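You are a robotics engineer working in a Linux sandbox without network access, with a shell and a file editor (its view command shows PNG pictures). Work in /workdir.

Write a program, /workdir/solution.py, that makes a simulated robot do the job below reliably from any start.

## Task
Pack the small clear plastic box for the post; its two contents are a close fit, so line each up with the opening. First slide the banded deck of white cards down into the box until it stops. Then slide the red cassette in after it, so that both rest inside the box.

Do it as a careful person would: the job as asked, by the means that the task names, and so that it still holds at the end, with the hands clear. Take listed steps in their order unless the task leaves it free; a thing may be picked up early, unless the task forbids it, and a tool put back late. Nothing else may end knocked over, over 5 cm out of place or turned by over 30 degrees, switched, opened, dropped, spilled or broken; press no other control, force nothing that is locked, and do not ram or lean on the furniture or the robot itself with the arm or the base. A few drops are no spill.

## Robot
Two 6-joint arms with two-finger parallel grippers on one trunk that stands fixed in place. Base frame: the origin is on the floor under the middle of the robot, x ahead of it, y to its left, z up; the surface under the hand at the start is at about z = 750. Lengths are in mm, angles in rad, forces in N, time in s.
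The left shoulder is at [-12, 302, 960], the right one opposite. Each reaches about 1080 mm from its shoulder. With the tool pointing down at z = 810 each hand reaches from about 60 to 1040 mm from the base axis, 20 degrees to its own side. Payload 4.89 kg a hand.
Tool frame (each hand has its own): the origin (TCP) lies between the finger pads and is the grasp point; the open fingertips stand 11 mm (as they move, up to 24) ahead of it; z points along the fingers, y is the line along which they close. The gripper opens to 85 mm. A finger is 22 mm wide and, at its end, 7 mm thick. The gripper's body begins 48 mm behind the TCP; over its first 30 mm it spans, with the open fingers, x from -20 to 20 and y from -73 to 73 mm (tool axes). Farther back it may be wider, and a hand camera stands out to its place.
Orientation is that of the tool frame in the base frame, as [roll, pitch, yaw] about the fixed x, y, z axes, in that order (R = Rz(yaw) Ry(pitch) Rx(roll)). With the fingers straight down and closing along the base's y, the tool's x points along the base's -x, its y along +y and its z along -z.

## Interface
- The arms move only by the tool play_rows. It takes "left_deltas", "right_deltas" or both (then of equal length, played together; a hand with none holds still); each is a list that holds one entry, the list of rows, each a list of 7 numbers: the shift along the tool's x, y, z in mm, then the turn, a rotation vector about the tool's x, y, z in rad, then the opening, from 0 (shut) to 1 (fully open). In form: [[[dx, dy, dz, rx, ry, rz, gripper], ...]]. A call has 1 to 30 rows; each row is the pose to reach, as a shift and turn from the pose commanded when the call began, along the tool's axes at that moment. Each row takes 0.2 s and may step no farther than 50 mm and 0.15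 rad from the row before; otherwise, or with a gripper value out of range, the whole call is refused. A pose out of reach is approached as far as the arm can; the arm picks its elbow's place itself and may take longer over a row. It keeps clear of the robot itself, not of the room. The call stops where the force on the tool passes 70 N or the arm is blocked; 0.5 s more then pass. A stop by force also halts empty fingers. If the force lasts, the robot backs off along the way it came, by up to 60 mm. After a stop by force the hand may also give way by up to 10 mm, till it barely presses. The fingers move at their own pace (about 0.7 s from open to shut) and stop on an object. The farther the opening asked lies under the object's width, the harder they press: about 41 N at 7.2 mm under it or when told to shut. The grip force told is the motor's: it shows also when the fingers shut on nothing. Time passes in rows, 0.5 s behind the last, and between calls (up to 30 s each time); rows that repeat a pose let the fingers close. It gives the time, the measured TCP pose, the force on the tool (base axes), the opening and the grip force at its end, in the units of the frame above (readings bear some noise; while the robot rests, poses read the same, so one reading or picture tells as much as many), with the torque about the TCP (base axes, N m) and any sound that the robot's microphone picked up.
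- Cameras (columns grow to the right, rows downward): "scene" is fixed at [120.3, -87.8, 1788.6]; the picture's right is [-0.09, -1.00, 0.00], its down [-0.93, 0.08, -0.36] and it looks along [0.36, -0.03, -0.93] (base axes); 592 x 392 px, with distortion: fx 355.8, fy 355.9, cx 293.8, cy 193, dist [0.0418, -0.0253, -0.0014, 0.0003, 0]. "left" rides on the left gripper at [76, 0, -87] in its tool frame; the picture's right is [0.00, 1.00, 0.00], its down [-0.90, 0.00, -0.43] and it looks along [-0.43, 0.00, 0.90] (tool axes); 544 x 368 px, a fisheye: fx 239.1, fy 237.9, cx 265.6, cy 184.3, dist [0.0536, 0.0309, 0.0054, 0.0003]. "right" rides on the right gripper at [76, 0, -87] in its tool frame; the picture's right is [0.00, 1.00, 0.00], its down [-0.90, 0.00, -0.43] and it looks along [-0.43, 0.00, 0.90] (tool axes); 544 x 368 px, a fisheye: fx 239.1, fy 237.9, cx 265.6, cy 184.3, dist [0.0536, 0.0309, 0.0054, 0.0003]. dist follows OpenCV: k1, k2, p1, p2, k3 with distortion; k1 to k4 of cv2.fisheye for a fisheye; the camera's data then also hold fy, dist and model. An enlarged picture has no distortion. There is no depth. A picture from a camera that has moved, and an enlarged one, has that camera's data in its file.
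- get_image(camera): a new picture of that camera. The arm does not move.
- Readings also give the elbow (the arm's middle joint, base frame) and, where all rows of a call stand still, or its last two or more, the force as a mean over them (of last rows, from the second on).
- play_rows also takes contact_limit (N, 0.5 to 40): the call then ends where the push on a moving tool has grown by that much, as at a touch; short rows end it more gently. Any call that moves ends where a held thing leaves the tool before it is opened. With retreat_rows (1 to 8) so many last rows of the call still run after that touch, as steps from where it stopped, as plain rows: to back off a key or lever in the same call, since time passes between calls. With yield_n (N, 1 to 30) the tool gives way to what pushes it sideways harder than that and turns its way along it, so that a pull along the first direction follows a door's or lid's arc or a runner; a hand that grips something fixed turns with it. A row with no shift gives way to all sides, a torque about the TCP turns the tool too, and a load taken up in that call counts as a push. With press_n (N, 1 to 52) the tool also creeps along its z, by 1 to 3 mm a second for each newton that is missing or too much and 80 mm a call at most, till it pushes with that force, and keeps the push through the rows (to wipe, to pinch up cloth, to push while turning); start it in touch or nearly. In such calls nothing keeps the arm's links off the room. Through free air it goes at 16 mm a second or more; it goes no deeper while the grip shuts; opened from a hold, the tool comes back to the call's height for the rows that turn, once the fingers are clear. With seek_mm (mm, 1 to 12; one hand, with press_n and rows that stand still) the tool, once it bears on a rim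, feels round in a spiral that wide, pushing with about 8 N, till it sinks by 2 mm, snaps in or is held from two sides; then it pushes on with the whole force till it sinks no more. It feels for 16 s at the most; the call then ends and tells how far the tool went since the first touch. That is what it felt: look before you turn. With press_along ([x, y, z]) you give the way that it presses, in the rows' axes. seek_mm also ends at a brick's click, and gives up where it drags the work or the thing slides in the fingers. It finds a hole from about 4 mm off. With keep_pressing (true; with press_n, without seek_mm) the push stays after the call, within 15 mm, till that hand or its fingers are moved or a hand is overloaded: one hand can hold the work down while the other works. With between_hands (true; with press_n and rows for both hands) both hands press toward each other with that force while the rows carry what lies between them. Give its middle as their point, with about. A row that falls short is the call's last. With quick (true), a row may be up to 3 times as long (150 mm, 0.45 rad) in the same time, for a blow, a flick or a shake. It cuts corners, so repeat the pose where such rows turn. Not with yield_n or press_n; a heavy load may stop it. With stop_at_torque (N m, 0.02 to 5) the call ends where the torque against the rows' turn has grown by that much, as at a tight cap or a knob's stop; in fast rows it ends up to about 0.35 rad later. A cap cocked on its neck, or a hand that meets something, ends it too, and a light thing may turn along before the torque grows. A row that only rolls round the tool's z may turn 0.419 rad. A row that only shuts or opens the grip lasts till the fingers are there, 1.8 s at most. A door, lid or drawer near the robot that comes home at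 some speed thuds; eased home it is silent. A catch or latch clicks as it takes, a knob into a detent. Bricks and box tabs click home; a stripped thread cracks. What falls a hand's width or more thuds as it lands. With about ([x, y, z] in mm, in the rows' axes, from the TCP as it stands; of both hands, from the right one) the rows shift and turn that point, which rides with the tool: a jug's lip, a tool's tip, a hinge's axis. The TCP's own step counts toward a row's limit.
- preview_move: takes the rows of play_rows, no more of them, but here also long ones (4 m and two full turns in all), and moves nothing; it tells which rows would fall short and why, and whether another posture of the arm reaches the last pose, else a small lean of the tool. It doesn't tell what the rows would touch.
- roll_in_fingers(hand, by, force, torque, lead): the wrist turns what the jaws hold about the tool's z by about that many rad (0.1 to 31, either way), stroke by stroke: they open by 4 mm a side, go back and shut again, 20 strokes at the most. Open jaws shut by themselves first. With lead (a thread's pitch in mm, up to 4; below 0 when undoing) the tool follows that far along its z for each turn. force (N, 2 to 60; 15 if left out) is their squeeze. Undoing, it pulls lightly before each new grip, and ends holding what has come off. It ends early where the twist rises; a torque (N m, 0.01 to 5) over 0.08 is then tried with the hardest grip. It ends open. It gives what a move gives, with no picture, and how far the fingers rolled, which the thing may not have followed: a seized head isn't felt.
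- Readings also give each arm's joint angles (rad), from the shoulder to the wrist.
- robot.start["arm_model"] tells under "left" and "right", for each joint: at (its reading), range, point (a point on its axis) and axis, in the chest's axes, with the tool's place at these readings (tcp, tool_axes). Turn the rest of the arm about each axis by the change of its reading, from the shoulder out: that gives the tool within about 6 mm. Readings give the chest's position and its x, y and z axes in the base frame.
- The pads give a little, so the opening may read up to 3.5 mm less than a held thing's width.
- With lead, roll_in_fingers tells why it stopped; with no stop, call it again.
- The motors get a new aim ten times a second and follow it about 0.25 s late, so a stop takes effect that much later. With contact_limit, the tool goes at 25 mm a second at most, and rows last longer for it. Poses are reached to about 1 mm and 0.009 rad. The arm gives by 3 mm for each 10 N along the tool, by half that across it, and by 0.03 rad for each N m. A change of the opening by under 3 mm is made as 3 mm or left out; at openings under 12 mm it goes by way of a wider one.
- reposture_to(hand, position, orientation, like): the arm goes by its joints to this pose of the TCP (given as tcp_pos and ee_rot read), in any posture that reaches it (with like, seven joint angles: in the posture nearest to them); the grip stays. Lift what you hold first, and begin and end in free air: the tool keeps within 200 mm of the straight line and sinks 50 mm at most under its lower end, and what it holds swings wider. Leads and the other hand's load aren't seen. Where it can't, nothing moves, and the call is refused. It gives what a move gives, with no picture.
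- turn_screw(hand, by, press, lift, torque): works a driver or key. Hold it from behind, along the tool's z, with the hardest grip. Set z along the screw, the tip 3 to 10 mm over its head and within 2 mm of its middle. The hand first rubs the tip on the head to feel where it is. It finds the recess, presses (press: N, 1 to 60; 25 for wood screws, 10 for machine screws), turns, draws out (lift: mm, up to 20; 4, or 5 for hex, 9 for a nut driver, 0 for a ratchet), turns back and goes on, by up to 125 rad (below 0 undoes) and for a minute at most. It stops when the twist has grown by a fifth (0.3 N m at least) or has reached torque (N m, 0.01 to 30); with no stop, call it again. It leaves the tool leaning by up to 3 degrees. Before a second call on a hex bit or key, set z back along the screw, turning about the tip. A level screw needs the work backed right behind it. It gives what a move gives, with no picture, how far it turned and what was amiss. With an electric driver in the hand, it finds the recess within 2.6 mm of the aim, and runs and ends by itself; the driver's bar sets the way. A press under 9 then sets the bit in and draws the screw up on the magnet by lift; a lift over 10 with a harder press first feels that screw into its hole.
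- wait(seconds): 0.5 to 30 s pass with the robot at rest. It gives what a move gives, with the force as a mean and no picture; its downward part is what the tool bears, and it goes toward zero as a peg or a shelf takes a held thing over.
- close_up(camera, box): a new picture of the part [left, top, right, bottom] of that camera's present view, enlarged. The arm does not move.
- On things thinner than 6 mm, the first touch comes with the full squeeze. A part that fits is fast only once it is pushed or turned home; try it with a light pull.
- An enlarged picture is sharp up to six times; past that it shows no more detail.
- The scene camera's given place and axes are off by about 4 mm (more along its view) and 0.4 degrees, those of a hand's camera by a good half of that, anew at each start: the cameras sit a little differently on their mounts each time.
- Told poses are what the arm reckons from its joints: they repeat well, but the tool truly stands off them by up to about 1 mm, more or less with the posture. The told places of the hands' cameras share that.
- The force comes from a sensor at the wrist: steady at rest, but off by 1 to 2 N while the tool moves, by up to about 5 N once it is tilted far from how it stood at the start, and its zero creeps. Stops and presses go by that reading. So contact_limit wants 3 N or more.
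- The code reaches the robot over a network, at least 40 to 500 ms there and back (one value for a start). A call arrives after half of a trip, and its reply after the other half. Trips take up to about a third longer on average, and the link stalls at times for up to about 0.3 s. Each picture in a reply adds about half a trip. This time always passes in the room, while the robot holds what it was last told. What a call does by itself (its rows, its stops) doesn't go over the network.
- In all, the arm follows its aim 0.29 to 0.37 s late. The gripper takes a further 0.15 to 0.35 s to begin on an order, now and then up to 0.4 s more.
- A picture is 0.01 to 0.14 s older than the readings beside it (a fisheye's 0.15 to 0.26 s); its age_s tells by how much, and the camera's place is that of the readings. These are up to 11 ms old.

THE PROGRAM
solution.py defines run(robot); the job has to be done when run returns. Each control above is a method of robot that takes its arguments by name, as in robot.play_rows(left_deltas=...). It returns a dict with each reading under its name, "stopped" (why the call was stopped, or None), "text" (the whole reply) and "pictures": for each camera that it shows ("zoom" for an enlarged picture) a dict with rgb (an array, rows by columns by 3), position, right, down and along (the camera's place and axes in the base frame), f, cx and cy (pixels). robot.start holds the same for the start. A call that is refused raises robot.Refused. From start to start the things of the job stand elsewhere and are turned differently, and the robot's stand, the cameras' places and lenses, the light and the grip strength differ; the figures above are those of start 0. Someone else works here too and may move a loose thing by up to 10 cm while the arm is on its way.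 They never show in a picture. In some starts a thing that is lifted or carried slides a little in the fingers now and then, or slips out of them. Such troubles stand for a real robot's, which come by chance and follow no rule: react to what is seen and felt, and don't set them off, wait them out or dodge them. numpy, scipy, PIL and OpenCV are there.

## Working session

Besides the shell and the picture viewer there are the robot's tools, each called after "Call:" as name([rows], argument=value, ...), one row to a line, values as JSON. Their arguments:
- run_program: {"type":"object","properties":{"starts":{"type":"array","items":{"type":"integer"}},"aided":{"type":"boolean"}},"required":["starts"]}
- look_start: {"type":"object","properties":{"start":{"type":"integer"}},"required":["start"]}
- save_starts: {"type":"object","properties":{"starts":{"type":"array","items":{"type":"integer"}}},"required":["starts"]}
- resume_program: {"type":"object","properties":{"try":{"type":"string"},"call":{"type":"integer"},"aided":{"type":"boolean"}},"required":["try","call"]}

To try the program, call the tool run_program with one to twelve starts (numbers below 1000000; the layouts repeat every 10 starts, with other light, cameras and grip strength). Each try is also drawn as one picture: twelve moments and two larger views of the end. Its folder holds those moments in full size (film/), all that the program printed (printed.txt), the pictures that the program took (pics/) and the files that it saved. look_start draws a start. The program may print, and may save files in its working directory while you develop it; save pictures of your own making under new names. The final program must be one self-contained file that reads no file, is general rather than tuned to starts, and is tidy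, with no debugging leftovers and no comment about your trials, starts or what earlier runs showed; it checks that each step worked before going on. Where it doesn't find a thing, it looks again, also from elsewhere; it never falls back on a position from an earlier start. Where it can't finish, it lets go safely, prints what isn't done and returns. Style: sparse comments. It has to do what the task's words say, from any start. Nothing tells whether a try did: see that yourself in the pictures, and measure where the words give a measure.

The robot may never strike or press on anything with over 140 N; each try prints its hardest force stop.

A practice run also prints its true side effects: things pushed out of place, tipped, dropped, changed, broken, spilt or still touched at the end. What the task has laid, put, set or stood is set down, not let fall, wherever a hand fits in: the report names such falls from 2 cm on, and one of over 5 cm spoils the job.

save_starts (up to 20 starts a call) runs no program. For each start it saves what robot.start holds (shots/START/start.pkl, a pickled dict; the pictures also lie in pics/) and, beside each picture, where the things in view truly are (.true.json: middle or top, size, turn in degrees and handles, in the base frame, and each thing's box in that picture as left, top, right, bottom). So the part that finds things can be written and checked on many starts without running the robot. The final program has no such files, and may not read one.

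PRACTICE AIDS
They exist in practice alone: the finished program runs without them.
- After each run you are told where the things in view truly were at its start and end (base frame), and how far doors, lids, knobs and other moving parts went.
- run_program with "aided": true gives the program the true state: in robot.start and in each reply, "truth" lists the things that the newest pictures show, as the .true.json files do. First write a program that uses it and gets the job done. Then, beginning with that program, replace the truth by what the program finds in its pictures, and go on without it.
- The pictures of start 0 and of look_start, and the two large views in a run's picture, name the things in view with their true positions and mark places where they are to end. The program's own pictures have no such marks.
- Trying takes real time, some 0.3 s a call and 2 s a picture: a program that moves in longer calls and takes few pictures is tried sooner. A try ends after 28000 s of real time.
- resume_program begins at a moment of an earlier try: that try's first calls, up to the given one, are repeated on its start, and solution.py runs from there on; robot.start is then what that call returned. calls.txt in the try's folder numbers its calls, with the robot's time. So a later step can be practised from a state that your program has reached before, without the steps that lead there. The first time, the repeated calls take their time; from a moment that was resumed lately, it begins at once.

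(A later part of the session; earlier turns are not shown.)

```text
truly, parts that move: third octave f key turns from 0 (shut) to 3 (open) degrees: -0 at the start, -0 to -0 on the way, -0 at the end; third octave e key turns from 0 (shut) to 3 (open) degrees: -0 at the start, -0 to -0 on the way, -0 at the end; third octave d key turns from 0 (shut) to 3 (open) degrees: -0 at the start, -0 to -0 on the way, -0 at the end; third octave g key turns from 0 (shut) to 3 (open) degrees: -0 at the start, -0 to -0 on the way, -0 at the end; third octave c key turns from 0 (shut) to 3 (open) degrees: -0 at the start, -0 to -0 on the way, -0 at the end; third octave a key turns from 0 (shut) to 3 (open) degrees: -0 at the start, -0 to -0 on the way, -0 at the end; third octave d sharp key turns from 0 (shut) to 3 (open) degrees: -0 at the start, -0 to -0 on the way, -0 at the end; third octave f sharp key turns from 0 (shut) to 3 (open) degrees: -0 at the start, -0 to -0 on the way, -0 at the end
the deck is in the box
the cassette is in the box

start 83: the program ran to its end; ended at 183 s after 73 calls; force stops 0; side effects: none; picture: runs/020_start83/film.png
truly, at the start (base frame, mm): banded card deck middle [340.0, -46.0, 755.0], turned 58.0 degrees; clear card box top [762.0, -358.0, 784.0], turned -110.0 degrees; cassette middle [489.0, -179.0, 755.0], turned -112.0 degrees; third octave b key middle [624.0, 57.0, 799.0], turned to -0.0 degrees (shut 0.0, open 3.0); third octave a key middle [625.0, 82.0, 799.0], turned to -0.0 degrees (shut 0.0, open 3.0); fourth octave c key middle [626.0, 37.0, 799.0], turned to -0.0 degrees (shut 0.0, open 3.0); third octave g key middle [625.0, 108.0, 799.0], turned to -0.0 degrees (shut 0.0, open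 3.0); third octave a sharp key middle [658.0, 68.0, 804.0], turned to -0.0 degrees (shut 0.0, open 3.0); fourth octave d key middle [628.0, 11.0, 799.0], turned to -0.0 degrees (shut 0.0, open 3.0); third octave g sharp key middle [657.0, 96.0, 804.0], turned to -0.0 degrees (shut 0.0, open 3.0); third octave f key middle [623.0, 133.0, 799.0], turned to -0.0 degrees (shut 0.0, open 3.0); fourth octave c sharp key middle [659.0, 26.0, 804.0], turned to -0.0 degrees (shut 0.0, open 3.0); third octave f sharp key middle [657.0, 123.0, 804.0], turned to -0.0 degrees (shut 0.0, open 3.0); fourth octave e key middle [627.0, -15.0, 799.0], turned to -0.0 degrees (shut 0.0, open 3.0); third octave e key middle [624.0, 153.0, 799.0], turned to -0.0 degrees (shut 0.0, open 3.0); fourth octave d sharp key middle [659.0, -3.0, 804.0], turned to -0.0 degrees (shut 0.0, open 3.0)
truly, at the end (base frame, mm): banded card deck middle [764.0, -354.0, 791.0], turned 70.0 degrees; clear card box top [763.0, -358.0, 784.0], turned -110.0 degrees; cassette middle [763.0, -359.0, 801.0], turned -110.0 degrees; mug middle [595.0, -380.0, 803.0], turned 110.0 degrees; first octave b key middle [617.0, 392.0, 799.0], turned to -0.0 degrees (shut 0.0, open 3.0); first octave a key middle [618.0, 417.0, 799.0], turned to -0.0 degrees (shut 0.0, open 3.0); second octave c key middle [619.0, 373.0, 799.0], turned to -0.0 degrees (shut 0.0, open 3.0); first octave g key middle [618.0, 443.0, 799.0], turned to -0.0 degrees (shut 0.0, open 3.0); first octave f key middle [616.0, 469.0, 799.0], turned to -0.0 degrees (shut 0.0, open 3.0); second octave d key middle [621.0, 347.0, 799.0], turned to -0.0 degrees (shut 0.0, open 3.0); second octave e key middle [620.0, 320.0, 799.0], turned to -0.0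 degrees (shut 0.0, open 3.0); first octave e key middle [617.0, 488.0, 799.0], turned to -0.0 degrees (shut 0.0, open 3.0); second octave f key middle [619.0, 301.0, 799.0], turned to -0.0 degrees (shut 0.0, open 3.0); first octave a sharp key middle [651.0, 404.0, 804.0], turned to -0.0 degrees (shut 0.0, open 3.0); first octave g sharp key middle [650.0, 431.0, 804.0], turned to -0.0 degrees (shut 0.0, open 3.0); first octave d key middle [617.0, 514.0, 799.0], turned to -0.0 degrees (shut 0.0, open 3.0)
truly, parts that move: third octave b key turns from 0 (shut) to 3 (open) degrees: -0 at the start, -0 to -0 on the way, -0 at the end; third octave a key turns from 0 (shut) to 3 (open) degrees: -0 at the start, -0 to -0 on the way, -0 at the end; fourth octave c key turns from 0 (shut) to 3 (open) degrees: -0 at the start, -0 to -0 on the way, -0 at the end; third octave g key turns from 0 (shut) to 3 (open) degrees: -0 at the start, -0 to -0 on the way, -0 at the end; third octave a sharp key turns from 0 (shut) to 3 (open) degrees: -0 at the start, -0 to -0 on the way, -0 at the end; fourth octave d key turns from 0 (shut) to 3 (open) degrees: -0 at the start, -0 to -0 on the way, -0 at the end; third octave g sharp key turns from 0 (shut) to 3 (open) degrees: -0 at the start, -0 to -0 on the way, -0 at the end; third octave f key turns from 0 (shut) to 3 (open) degrees: -0 at the start, -0 to -0 on the way, -0 at the end
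the deck is in the box
the cassette is in the box

start 84: the program ran to its end; ended at 205 s after 82 calls; force stops 0; side effects: none; picture: runs/020_start84/film.png
truly, at the start (base frame, mm): banded card deck middle [467.0, -94.0, 755.0], turned 167.0 degrees; clear card box top [762.0, -358.0, 784.0], turned -110.0 degrees; cassette middle [344.0, -490.0, 755.0], turned -93.0 degrees; fourth octave e key middle [627.0, -15.0, 799.0], turned to -0.0 degrees (shut 0.0, open 3.0); fourth octave f key middle [626.0, -35.0, 799.0], turned to -0.0 degrees (shut 0.0, open 3.0); fourth octave d key middle [628.0, 11.0, 799.0], turned to -0.0 degrees (shut 0.0, open 3.0); fourth octave c key middle [626.0, 37.0, 799.0], turned to -0.0 degrees (shut 0.0, open 3.0); fourth octave g key middle [628.0, -60.0, 799.0], turned to -0.0 degrees (shut 0.0, open 3.0); third octave b key middle [624.0, 56.0, 799.0], turned to -0.0 degrees (shut 0.0, open 3.0); fourth octave a key middle [629.0, -86.0, 799.0], turned to -0.0 degrees (shut 0.0, open 3.0); third octave a key middle [625.0, 82.0, 799.0], turned to -0.0 degrees (shut 0.0, open 3.0); fourth octave d sharp key middle [659.0, -3.0, 804.0], turned to -0.0 degrees (shut 0.0, open 3.0); fourth octave c sharp key middle [659.0, 26.0, 804.0], turned to -0.0 degrees (shut 0.0, open 3.0); fourth octave f sharp key middle [660.0, -45.0, 804.0], turned to -0.0 degrees (shut 0.0, open 3.0); fourth octave b key middle [628.0, -111.0, 799.0], turned to -0.0 degrees (shut 0.0, open 3.0); third octave g key middle [625.0, 108.0, 799.0], turned to -0.0 degrees (shut 0.0, open 3.0)
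truly, at the end (base frame, mm): banded card deck middle [761.0, -354.0, 791.0], turned -111.0 degrees; clear card box top [762.0, -357.0, 784.0], turned -110.0 degrees; cassette middle [761.0, -360.0, 801.0], turned 70.0 degrees; mug middle [595.0, -380.0, 803.0], turned 110.0 degrees; first octave b key middle [617.0, 392.0, 799.0], turned to -0.0 degrees (shut 0.0, open 3.0); first octave a key middle [618.0, 417.0, 799.0], turned to -0.0 degrees (shut 0.0, open 3.0); second octave c key middle [619.0, 373.0, 799.0], turned to -0.0 degrees (shut 0.0, open 3.0); first octave g key middle [618.0, 443.0, 799.0], turned to -0.0 degrees (shut 0.0, open 3.0); first octave f key middle [616.0, 469.0, 799.0], turned to -0.0 degrees (shut 0.0, open 3.0); second octave d key middle [621.0, 346.0, 799.0], turned to -0.0 degrees (shut 0.0, open 3.0); first octave e key middle [617.0, 488.0, 799.0], turned to -0.0 degrees (shut 0.0, open 3.0); second octave e key middle [620.0, 320.0, 799.0], turned to -0.0 degrees (shut 0.0, open 3.0); second octave f key middle [619.0, 301.0, 799.0], turned to -0.0 degrees (shut 0.0, open 3.0); first octave a sharp key middle [651.0, 403.0, 804.0], turned to -0.0 degrees (shut 0.0, open 3.0); first octave g sharp key middle [650.0, 431.0, 804.0], turned to -0.0 degrees (shut 0.0, open 3.0); first octave d key middle [617.0, 514.0, 799.0], turned to -0.0 degrees (shut 0.0, open 3.0)
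truly, parts that move: fourth octave e key turns from 0 (shut) to 3 (open) degrees: -0 at the start, -0 to -0 on the way, -0 at the end; fourth octave f key turns from 0 (shut) to 3 (open) degrees: -0 at the start, -0 to -0 on the way, -0 at the end; fourth octave d key turns from 0 (shut) to 3 (open) degrees: -0 at the start, -0 to -0 on the way, -0 at the end; fourth octave c key turns from 0 (shut) to 3 (open) degrees: -0 at the start, -0 to -0 on the way, -0 at the end; fourth octave g key turns from 0 (shut) to 3 (open) degrees: -0 at the start, -0 to -0 on the way, -0 at the end; third octave b key turns from 0 (shut) to 3 (open) degrees: -0 at the start, -0 to -0 on the way, -0 at the end; fourth octave a key turns from 0 (shut) to 3 (open) degrees: -0 at the start, -0 to -0 on the way, -0 at the end; third octave a key turns from 0 (shut) to 3 (open) degrees: -0 at the start, -0 to -0 on the way, -0 at the end
the deck is not where it was
the deck is in the box
the cassette is in the box

start 86: the program ran to its end; ended at 276 s after 121 calls; force stops 0; side effects: none; picture: runs/020_start86/film.png
truly, at the start (base frame, mm): banded card deck middle [368.0, -13.0, 755.0], turned 122.0 degrees; clear card box top [762.0, -358.0, 784.0], turned -110.0 degrees; cassette middle [349.0, -461.0, 755.0], turned 22.0 degrees; fourth octave a key middle [629.0, -86.0, 799.0], turned to -0.0 degrees (shut 0.0, open 3.0); fourth octave b key middle [628.0, -111.0, 799.0], turned to -0.0 degrees (shut 0.0, open 3.0); fourth octave g key middle [628.0, -60.0, 799.0], turned to -0.0 degrees (shut 0.0, open 3.0); fourth octave f key middle [626.0, -35.0, 799.0], turned to -0.0 degrees (shut 0.0, open 3.0); fifth octave c key middle [637.0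, -133.0, 799.0], turned to -0.0 degrees (shut 0.0, open 3.0); fourth octave e key middle [627.0, -15.0, 799.0], turned to -0.0 degrees (shut 0.0, open 3.0); fourth octave g sharp key middle [661.0, -72.0, 804.0], turned to -0.0 degrees (shut 0.0, open 3.0); fourth octave a sharp key middle [662.0, -100.0, 804.0], turned to -0.0 degrees (shut 0.0, open 3.0); fourth octave d key middle [628.0, 11.0, 799.0], turned to -0.0 degrees (shut 0.0, open 3.0); fourth octave f sharp key middle [660.0, -45.0, 804.0], turned to -0.0 degrees (shut 0.0, open 3.0); fourth octave c key middle [626.0, 37.0, 799.0], turned to -0.0 degrees (shut 0.0, open 3.0); fourth octave d sharp key middle [659.0, -3.0, 804.0], turned to -0.0 degrees (shut 0.0, open 3.0); third octave b key middle [624.0, 57.0, 799.0], turned to -0.0 degrees (shut 0.0, open 3.0)
truly, at the end (base frame, mm): banded card deck middle [763.0, -355.0, 791.0], turned -112.0 degrees; clear card box top [763.0, -358.0, 784.0], turned -110.0 degrees; cassette middle [763.0, -359.0, 801.0], turned -110.0 degrees; mug middle [595.0, -380.0, 803.0], turned 110.0 degrees; first octave b key middle [617.0, 392.0, 799.0], turned to -0.0 degrees (shut 0.0, open 3.0); first octave a key middle [618.0, 417.0, 799.0], turned to -0.0 degrees (shut 0.0, open 3.0); second octave c key middle [619.0, 373.0, 799.0], turned to -0.0 degrees (shut 0.0, open 3.0); first octave g key middle [618.0, 443.0, 799.0], turned to -0.0 degrees (shut 0.0, open 3.0); first octave f key middle [616.0, 469.0, 799.0], turned to -0.0 degrees (shut 0.0, open 3.0); second octave d key middle [621.0, 347.0, 799.0], turned to -0.0 degrees (shut 0.0, open 3.0); first octave e key middle [617.0, 488.0, 799.0], turned to -0.0 degrees (shut 0.0, open 3.0); second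 octave e key middle [620.0, 320.0, 799.0], turned to -0.0 degrees (shut 0.0, open 3.0); second octave f key middle [619.0, 301.0, 799.0], turned to -0.0 degrees (shut 0.0, open 3.0); first octave a sharp key middle [651.0, 404.0, 804.0], turned to -0.0 degrees (shut 0.0, open 3.0); first octave g sharp key middle [650.0, 431.0, 804.0], turned to -0.0 degrees (shut 0.0, open 3.0); first octave d key middle [617.0, 514.0, 799.0], turned to -0.0 degrees (shut 0.0, open 3.0)
truly, parts that move: fourth octave a key turns from 0 (shut) to 3 (open) degrees: -0 at the start, -0 to -0 on the way, -0 at the end; fourth octave b key turns from 0 (shut) to 3 (open) degrees: -0 at the start, -0 to -0 on the way, -0 at the end; fourth octave g key turns from 0 (shut) to 3 (open) degrees: -0 at the start, -0 to -0 on the way, -0 at the end; fourth octave f key turns from 0 (shut) to 3 (open) degrees: -0 at the start, -0 to -0 on the way, -0 at the end; fifth octave c key turns from 0 (shut) to 3 (open) degrees: -0 at the start, -0 to -0 on the way, -0 at the end; fourth octave e key turns from 0 (shut) to 3 (open) degrees: -0 at the start, -0 to -0 on the way, -0 at the end; fourth octave g sharp key turns from 0 (shut) to 3 (open) degrees: -0 at the start, -0 to -0 on the way, -0 at the end; fourth octave a sharp key turns from 0 (shut) to 3 (open) degrees: -0 at the start, -0 to -0 on the way, -0 at the end
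the cassette slipped out of the fingers
the fingers did not get down beside the cassette
the cassette slipped out of the fingers
the cassette slipped out of the fingers
the deck is in the box
the cassette is in the box

start 87: the program ran to its end; ended at 191 s after 74 calls; force stops 0; side effects: none; picture: runs/020_start87/film.png
truly, at the start (base frame, mm): banded card deck middle [481.0, 75.0, 755.0], turned -107.0 degrees; clear card box top [812.0, -358.0, 784.0], turned -110.0 degrees; cassette middle [437.0, -345.0, 755.0], turned -175.0 degrees; fourth octave c key middle [676.0, 37.0, 799.0], turned to -0.0 degrees (shut 0.0, open 3.0); fourth octave d key middle [678.0, 11.0, 799.0], turned to -0.0 degrees (shut 0.0, open 3.0); third octave b key middle [674.0, 57.0, 799.0], turned to -0.0 degrees (shut 0.0, open 3.0); fourth octave e key middle [677.0, -15.0, 799.0], turned to -0.0 degrees (shut 0.0, open 3.0); third octave a key middle [675.0, 82.0, 799.0], turned to -0.0 degrees (shut 0.0, open 3.0); fourth octave f key middle [676.0, -35.0, 799.0], turned to -0.0 degrees (shut 0.0, open 3.0); fourth octave c sharp key middle [709.0, 26.0, 804.0], turned to -0.0 degrees (shut 0.0, open 3.0); third octave g key middle [675.0, 108.0, 799.0], turned to -0.0 degrees (shut 0.0, open 3.0); fourth octave d sharp key middle [709.0, -3.0, 804.0], turned to -0.0 degrees (shut 0.0, open 3.0); fourth octave g key middle [678.0, -60.0, 799.0], turned to -0.0 degrees (shut 0.0, open 3.0); third octave a sharp key middle [708.0, 68.0, 804.0], turned to -0.0 degrees (shut 0.0, open 3.0); third octave g sharp key middle [707.0, 96.0, 804.0], turned to -0.0 degrees (shut 0.0, open 3.0); third octave f key middle [673.0, 133.0, 799.0], turned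 to -0.0 degrees (shut 0.0, open 3.0)
truly, at the end (base frame, mm): banded card deck middle [813.0, -355.0, 791.0], turned -110.0 degrees; clear card box top [813.0, -358.0, 784.0], turned -110.0 degrees; cassette middle [812.0, -360.0, 801.0], turned -110.0 degrees; mug middle [645.0, -380.0, 803.0], turned 110.0 degrees; first octave b key middle [667.0, 392.0, 799.0], turned to -0.0 degrees (shut 0.0, open 3.0); first octave a key middle [668.0, 417.0, 799.0], turned to -0.0 degrees (shut 0.0, open 3.0); second octave c key middle [669.0, 373.0, 799.0], turned to -0.0 degrees (shut 0.0, open 3.0); first octave g key middle [668.0, 443.0, 799.0], turned to -0.0 degrees (shut 0.0, open 3.0); first octave f key middle [666.0, 469.0, 799.0], turned to -0.0 degrees (shut 0.0, open 3.0); second octave d key middle [671.0, 347.0, 799.0], turned to -0.0 degrees (shut 0.0, open 3.0); first octave e key middle [667.0, 488.0, 799.0], turned to -0.0 degrees (shut 0.0, open 3.0); second octave e key middle [670.0, 320.0, 799.0], turned to -0.0 degrees (shut 0.0, open 3.0); second octave f key middle [669.0, 301.0, 799.0], turned to -0.0 degrees (shut 0.0, open 3.0); first octave d key middle [667.0, 514.0, 799.0], turned to -0.0 degrees (shut 0.0, open 3.0); first octave a sharp key middle [701.0, 404.0, 804.0], turned to -0.0 degrees (shut 0.0, open 3.0); first octave g sharp key middle [700.0, 431.0, 804.0], turned to -0.0 degrees (shut 0.0, open 3.0)
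truly, parts that move: fourth octave c key turns from 0 (shut) to 3 (open) degrees: -0 at the start, -0 to -0 on the way, -0 at the end; fourth octave d key turns from 0 (shut) to 3 (open) degrees: -0 at the start, -0 to -0 on the way, -0 at the end; third octave b key turns from 0 (shut) to 3 (open) degrees: -0 at the start, -0 to -0 on the way, -0 at the end; fourth octave e key turns from 0 (shut) to 3 (open) degrees: -0 at the start, -0 to -0 on the way, -0 at the end; third octave a key turns from 0 (shut) to 3 (open) degrees: -0 at the start, -0 to -0 on the way, -0 at the end; fourth octave f key turns from 0 (shut) to 3 (open) degrees: -0 at the start, -0 to -0 on the way, -0 at the end; fourth octave c sharp key turns from 0 (shut) to 3 (open) degrees: -0 at the start, -0 to -0 on the way, -0 at the end; third octave g key turns from 0 (shut) to 3 (open) degrees: -0 at the start, -0 to -0 on the way, -0 at the end
the deck is in the box
the cassette is in the box

start 88: the program ran to its end; ended at 192 s after 75 calls; force stops 0; side effects: none; picture: runs/020_start88/film.png
truly, at the start (base frame, mm): banded card deck middle [379.0, 109.0, 755.0], turned -113.0 degrees; clear card box top [762.0, -358.0, 784.0], turned -110.0 degrees; cassette middle [305.0, -88.0, 755.0], turned 21.0 degrees; mug middle [595.0, -380.0, 803.0], turned 110.0 degrees; clear card box middle [762.0, -358.0, 801.0], turned -110.0 degrees; coaster middle [595.0, -380.0, 753.0], turned -90.0 degrees; sticky notes middle [610.0, -520.0, 755.0], turned -82.0 degrees; booklet middle [850.0, -541.0, 873.0], turned -89.0 degrees; booklet middle [850.0, -541.0, 864.0], turned -90.0 degrees; booklet middle [854.0, -541.0, 869.0], turned -92.0 degrees; booklet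 middle [860.0, -541.0, 878.0], turned -91.0 degrees; set list sheet middle [874.0, -537.0, 885.0], its own corners [[766.0, -490.0, 884.0], [772.0, -595.0, 885.0], [981.0, -584.0, 884.0], [976.0, -479.0, 885.0]], 100% lying open; booklet middle [872.0, -541.0, 882.0], turned -89.0 degrees; laptop lid middle [830.0, -347.0, 779.0], turned to -0.0 degrees (shut 0.0, open 110.0); laptop middle [830.0, -347.0, 773.0], turned -84.0 degrees; third octave f key middle [623.0, 133.0, 799.0], turned to -0.0 degrees (shut 0.0, open 3.0)
truly, at the end (base frame, mm): banded card deck middle [764.0, -354.0, 791.0], turned 70.0 degrees; clear card box top [762.0, -357.0, 784.0], turned -110.0 degrees; cassette middle [762.0, -359.0, 801.0], turned 70.0 degrees; mug middle [595.0, -380.0, 803.0], turned 110.0 degrees; first octave b key middle [617.0, 392.0, 799.0], turned to -0.0 degrees (shut 0.0, open 3.0); first octave a key middle [618.0, 417.0, 799.0], turned to -0.0 degrees (shut 0.0, open 3.0); second octave c key middle [619.0, 373.0, 799.0], turned to -0.0 degrees (shut 0.0, open 3.0); first octave g key middle [618.0, 443.0, 799.0], turned to -0.0 degrees (shut 0.0, open 3.0); first octave f key middle [616.0, 469.0, 799.0], turned to -0.0 degrees (shut 0.0, open 3.0); second octave d key middle [621.0, 346.0, 799.0], turned to -0.0 degrees (shut 0.0, open 3.0); first octave e key middle [617.0, 488.0, 799.0], turned to -0.0 degrees (shut 0.0, open 3.0); second octave e key middle [620.0, 320.0, 799.0], turned to -0.0 degrees (shut 0.0, open 3.0); second octave f key middle [619.0, 301.0, 799.0], turned to -0.0 degrees (shut 0.0, open 3.0); first octave a sharp key middle [651.0, 403.0, 804.0], turned to -0.0 degrees (shut 0.0, open 3.0); first octave g sharp key middle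 [650.0, 431.0, 804.0], turned to -0.0 degrees (shut 0.0, open 3.0); first octave d key middle [617.0, 514.0, 799.0], turned to -0.0 degrees (shut 0.0, open 3.0)
truly, parts that move: laptop lid turns from 0 (shut) to 110 (open) degrees: -0 at the start, -0 to -0 on the way, -0 at the end; third octave f key turns from 0 (shut) to 3 (open) degrees: -0 at the start, -0 to -0 on the way, -0 at the end; first octave b key turns from 0 (shut) to 3 (open) degrees: -0 at the start, -0 to -0 on the way, -0 at the end; first octave a key turns from 0 (shut) to 3 (open) degrees: -0 at the start, -0 to -0 on the way, -0 at the end; second octave c key turns from 0 (shut) to 3 (open) degrees: -0 at the start, -0 to -0 on the way, -0 at the end; first octave g key turns from 0 (shut) to 3 (open) degrees: -0 at the start, -0 to -0 on the way, -0 at the end; first octave f key turns from 0 (shut) to 3 (open) degrees: -0 at the start, -0 to -0 on the way, -0 at the end; second octave d key turns from 0 (shut) to 3 (open) degrees: -0 at the start, -0 to -0 on the way, -0 at the end
the deck is in the box
the cassette is in the box

start 89: the program ran to its end; ended at 252 s after 116 calls; force stops 0; side effects: none; picture: runs/020_start89/film.png
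truly, at the start (base frame, mm): banded card deck middle [461.0, -57.0, 755.0], turned 66.0 degrees; clear card box top [762.0, -358.0, 784.0], turned -110.0 degrees; cassette middle [295.0, -296.0, 755.0], turned -2.0 degrees; fourth octave e key middle [627.0, -15.0, 799.0], turned to -0.0 degrees (shut 0.0, open 3.0); fourth octave f key middle [626.0, -35.0, 799.0], turned to -0.0 degrees (shut 0.0, open 3.0); fourth octave d key middle [628.0, 11.0, 799.0], turned to -0.0 degrees (shut 0.0, open 3.0); fourth octave g key middle [628.0, -60.0, 799.0], turned to -0.0 degrees (shut 0.0, open 3.0); fourth octave c key middle [626.0, 37.0, 799.0], turned to -0.0 degrees (shut 0.0, open 3.0); fourth octave d sharp key middle [659.0, -3.0, 804.0], turned to -0.0 degrees (shut 0.0, open 3.0); fourth octave f sharp key middle [660.0, -45.0, 804.0], turned to -0.0 degrees (shut 0.0, open 3.0); fourth octave c sharp key middle [659.0, 26.0, 804.0], turned to -0.0 degrees (shut 0.0, open 3.0); third octave b key middle [624.0, 57.0, 799.0], turned to -0.0 degrees (shut 0.0, open 3.0); fourth octave a key middle [629.0, -86.0, 799.0], turned to -0.0 degrees (shut 0.0, open 3.0); fourth octave g sharp key middle [661.0, -72.0, 804.0], turned to -0.0 degrees (shut 0.0, open 3.0); third octave a key middle [625.0, 82.0, 799.0], turned to -0.0 degrees (shut 0.0, open 3.0); third octave a sharp key middle [658.0, 68.0, 804.0], turned to -0.0 degrees (shut 0.0, open 3.0)
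truly, at the end (base frame, mm): banded card deck middle [765.0, -354.0, 791.0], turned 70.0 degrees; clear card box top [762.0, -357.0, 784.0], turned -110.0 degrees; cassette middle [762.0, -358.0, 801.0], turned 70.0 degrees; mug middle [595.0, -380.0, 803.0], turned 110.0 degrees; first octave b key middle [617.0, 392.0, 799.0], turned to -0.0 degrees (shut 0.0, open 3.0); first octave a key middle [618.0, 417.0, 799.0], turned to -0.0 degrees (shut 0.0, open 3.0); second octave c key middle [619.0, 373.0, 799.0], turned to -0.0 degrees (shut 0.0, open 3.0); first octave g key middle [618.0, 443.0, 799.0], turned to -0.0 degrees (shut 0.0, open 3.0); first octave f key middle [616.0, 469.0, 799.0], turned to -0.0 degrees (shut 0.0, open 3.0); second octave d key middle [621.0, 347.0, 799.0], turned to -0.0 degrees (shut 0.0, open 3.0); first octave e key middle [617.0, 488.0, 799.0], turned to -0.0 degrees (shut 0.0, open 3.0); second octave e key middle [620.0, 320.0, 799.0], turned to -0.0 degrees (shut 0.0, open 3.0); second octave f key middle [619.0, 301.0, 799.0], turned to -0.0 degrees (shut 0.0, open 3.0); first octave a sharp key middle [651.0, 404.0, 804.0], turned to -0.0 degrees (shut 0.0, open 3.0); first octave g sharp key middle [650.0, 431.0, 804.0], turned to -0.0 degrees (shut 0.0, open 3.0); first octave d key middle [617.0, 514.0, 799.0], turned to -0.0 degrees (shut 0.0, open 3.0)
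truly, parts that move: fourth octave e key turns from 0 (shut) to 3 (open) degrees: -0 at the start, -0 to -0 on the way, -0 at the end; fourth octave f key turns from 0 (shut) to 3 (open) degrees: -0 at the start, -0 to -0 on the way, -0 at the end; fourth octave d key turns from 0 (shut) to 3 (open) degrees: -0 at the start, -0 to -0 on the way, -0 at the end; fourth octave g key turns from 0 (shut) to 3 (open) degrees: -0 at the start, -0 to -0 on the way, -0 at the end; fourth octave c key turns from 0 (shut) to 3 (open) degrees: -0 at the start, -0 to -0 on the way, -0 at the end; fourth octave d sharp key turns from 0 (shut) to 3 (open) degrees: -0 at the start, -0 to -0 on the way, -0 at the end; fourth octave f sharp key turns from 0 (shut) to 3 (open) degrees: -0 at the start, -0 to -0 on the way, -0 at the end; fourth octave c sharp key turns from 0 (shut) to 3 (open) degrees: -0 at the start, -0 to -0 on the way, -0 at the end
the deck slipped out of the fingers
the fingers did not get down beside the cassette
the cassette slipped out of the fingers
the cassette slipped out of the fingers
the deck is in the box
the cassette is in the box

start 115: the program ran to its end; ended at 210 s after 86 calls; force stops 0; side effects: none; picture: runs/020_start115/film.png
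truly, at the start (base frame, mm): banded card deck middle [783.0, 128.0, 755.0], turned 2.0 degrees; clear card box top [1062.0, -358.0, 784.0], turned -110.0 degrees; cassette middle [619.0, -390.0, 755.0], turned -66.0 degrees; mug middle [895.0, -380.0, 803.0], turned 110.0 degrees; coaster middle [895.0, -380.0, 753.0], turned -90.0 degrees; sticky notes middle [910.0, -520.0, 755.0], turned -82.0 degrees
truly, at the end (base frame, mm): banded card deck middle [1060.0, -357.0, 791.0], turned -113.0 degrees; clear card box top [1059.0, -358.0, 784.0], turned -112.0 degrees; cassette middle [1061.0, -353.0, 801.0], turned -112.0 degrees
truly, parts that move: laptop lid turns from 0 (shut) to 110 (open) degrees: -0 at the start, -0 to -0 on the way, -0 at the end; notebook cover turns from 0 (shut) to 178 (open) degrees: -0 at the start, -0 to -0 on the way, -0 at the end; fifth octave c key turns from 0 (shut) to 3 (open) degrees: -0 at the start, -0 to -0 on the way, -0 at the end; fourth octave a sharp key turns from 0 (shut) to 3 (open) degrees: -0 at the start, -0 to -0 on the way, -0 at the end; fourth octave b key turns from 0 (shut) to 3 (open) degrees: -0 at the start, -0 to -0 on the way, -0 at the end; fourth octave g sharp key turns from 0 (shut) to 3 (open) degrees: -0 at the start, -0 to -0 on the way, -0 at the end; fourth octave a key turns from 0 (shut) to 3 (open) degrees: -0 at the start, -0 to -0 on the way, -0 at the end; fourth octave g key turns from 0 (shut) to 3 (open) degrees: -0 at the start, -0 to -0 on the way, -0 at the end
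the cassette slipped out of the fingers
the deck is in the box
the cassette is in the box

start 125: the program ran to its end; ended at 208 s after 74 calls; force stops 0; side effects: none; picture: runs/020_start125/film.png
truly, at the start (base frame, mm): banded card deck middle [783.0, 128.0, 755.0], turned 2.0 degrees; clear card box top [1062.0, -358.0, 784.0], turned -110.0 degrees; cassette middle [619.0, -390.0, 755.0], turned -66.0 degrees; mug middle [895.0, -380.0, 803.0], turned 110.0 degrees; coaster middle [895.0, -380.0, 753.0], turned -90.0 degrees; sticky notes middle [910.0, -520.0, 755.0], turned -82.0 degrees; third octave f key middle [923.0, 133.0, 799.0], turned to -0.0 degrees (shut 0.0, open 3.0); third octave g key middle [925.0, 108.0, 799.0], turned to -0.0 degrees (shut 0.0, open 3.0); third octave a key middle [925.0, 82.0, 799.0], turned to -0.0 degrees (shut 0.0, open 3.0); third octave e key middle [924.0, 153.0, 799.0], turned to -0.0 degrees (shut 0.0, open 3.0); third octave b key middle [924.0, 57.0, 799.0], turned to -0.0 degrees (shut 0.0, open 3.0); third octave d key middle [924.0, 179.0, 799.0], turned to -0.0 degrees (shut 0.0, open 3.0); fourth octave c key middle [926.0, 37.0, 799.0], turned to -0.0 degrees (shut 0.0, open 3.0); third octave c key middle [923.0, 205.0, 799.0], turned to -0.0 degrees (shut 0.0, open 3.0); second octave b key middle [921.0, 224.0, 799.0], turned to -0.0 degrees (shut 0.0, open 3.0); fourth octave d key middle [928.0, 11.0, 799.0], turned to -0.0 degrees (shut 0.0, open 3.0)
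truly, at the end (base frame, mm): banded card deck middle [1062.0, -358.0, 791.0], turned -113.0 degrees; clear card box top [1060.0, -358.0, 784.0], turned -111.0 degrees; cassette middle [1062.0, -353.0, 801.0], turned 69.0 degrees
truly, parts that move: third octave f key turns from 0 (shut) to 3 (open) degrees: -0 at the start, -0 to -0 on the way, -0 at the end; third octave g key turns from 0 (shut) to 3 (open) degrees: -0 at the start, -0 to -0 on the way, -0 at the end; third octave a key turns from 0 (shut) to 3 (open) degrees: -0 at the start, -0 to -0 on the way, -0 at the end; third octave e key turns from 0 (shut) to 3 (open) degrees: -0 at the start, -0 to -0 on the way, -0 at the end; third octave b key turns from 0 (shut) to 3 (open) degrees: -0 at the start, -0 to -0 on the way, -0 at the end; third octave d key turns from 0 (shut) to 3 (open) degrees: -0 at the start, -0 to -0 on the way, -0 at the end; fourth octave c key turns from 0 (shut) to 3 (open) degrees: -0 at the start, -0 to -0 on the way, -0 at the end; third octave c key turns from 0 (shut) to 3 (open) degrees: -0 at the start, -0 to -0 on the way, -0 at the end
the deck is in the box
the cassette is in the box

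start 135: the program ran to its end; ended at 224 s after 80 calls; force stops 0; side effects: none; picture: runs/020_start135/film.png
truly, at the start (base frame, mm): banded card deck middle [783.0, 128.0, 755.0], turned 2.0 degrees; clear card box top [1062.0, -358.0, 784.0], turned -110.0 degrees; cassette middle [619.0, -390.0, 755.0], turned -66.0 degrees; third octave e key middle [924.0, 152.0, 799.0], turned to -0.0 degrees (shut 0.0, open 3.0); third octave d key middle [924.0, 179.0, 799.0], turned to -0.0 degrees (shut 0.0, open 3.0); third octave f key middle [923.0, 133.0, 799.0], turned to -0.0 degrees (shut 0.0, open 3.0); third octave c key middle [923.0, 205.0, 799.0], turned to -0.0 degrees (shut 0.0, open 3.0); second octave b key middle [921.0, 224.0, 799.0], turned to -0.0 degrees (shut 0.0, open 3.0); third octave g key middle [925.0, 108.0, 799.0], turned to -0.0 degrees (shut 0.0, open 3.0); second octave a key middle [922.0, 250.0, 799.0], turned to -0.0 degrees (shut 0.0, open 3.0); third octave a key middle [925.0, 82.0, 799.0], turned to -0.0 degrees (shut 0.0, open 3.0); second octave g key middle [921.0, 275.0, 799.0], turned to -0.0 degrees (shut 0.0, open 3.0); third octave b key middle [924.0, 56.0, 799.0], turned to -0.0 degrees (shut 0.0, open 3.0); second octave f key middle [919.0, 301.0, 799.0], turned to -0.0 degrees (shut 0.0, open 3.0); third octave d sharp key middle [956.0, 165.0, 804.0], turned to -0.0 degrees (shut 0.0, open 3.0); third octave c sharp key middle [955.0, 194.0, 804.0], turned to -0.0 degrees (shut 0.0, open 3.0)
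truly, at the end (base frame, mm): banded card deck middle [1061.0, -358.0, 791.0], turned -112.0 degrees; clear card box top [1060.0, -358.0, 784.0], turned -111.0 degrees; cassette middle [1062.0, -354.0, 801.0], turned 69.0 degrees
truly, parts that move: third octave e key turns from 0 (shut) to 3 (open) degrees: -0 at the start, -0 to -0 on the way, -0 at the end; third octave d key turns from 0 (shut) to 3 (open) degrees: -0 at the start, -0 to -0 on the way, -0 at the end; third octave f key turns from 0 (shut) to 3 (open) degrees: -0 at the start, -0 to -0 on the way, -0 at the end; third octave c key turns from 0 (shut) to 3 (open) degrees: -0 at the start, -0 to -0 on the way, -0 at the end; second octave b key turns from 0 (shut) to 3 (open) degrees: -0 at the start, -0 to -0 on the way, -0 at the end; third octave g key turns from 0 (shut) to 3 (open) degrees: -0 at the start, -0 to -0 on the way, -0 at the end; second octave a key turns from 0 (shut) to 3 (open) degrees: -0 at the start, -0 to -0 on the way, -0 at the end; third octave a key turns from 0 (shut) to 3 (open) degrees: -0 at the start, -0 to -0 on the way, -0 at the end
the deck is not where it was
the deck is in the box
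the cassette is in the box
```

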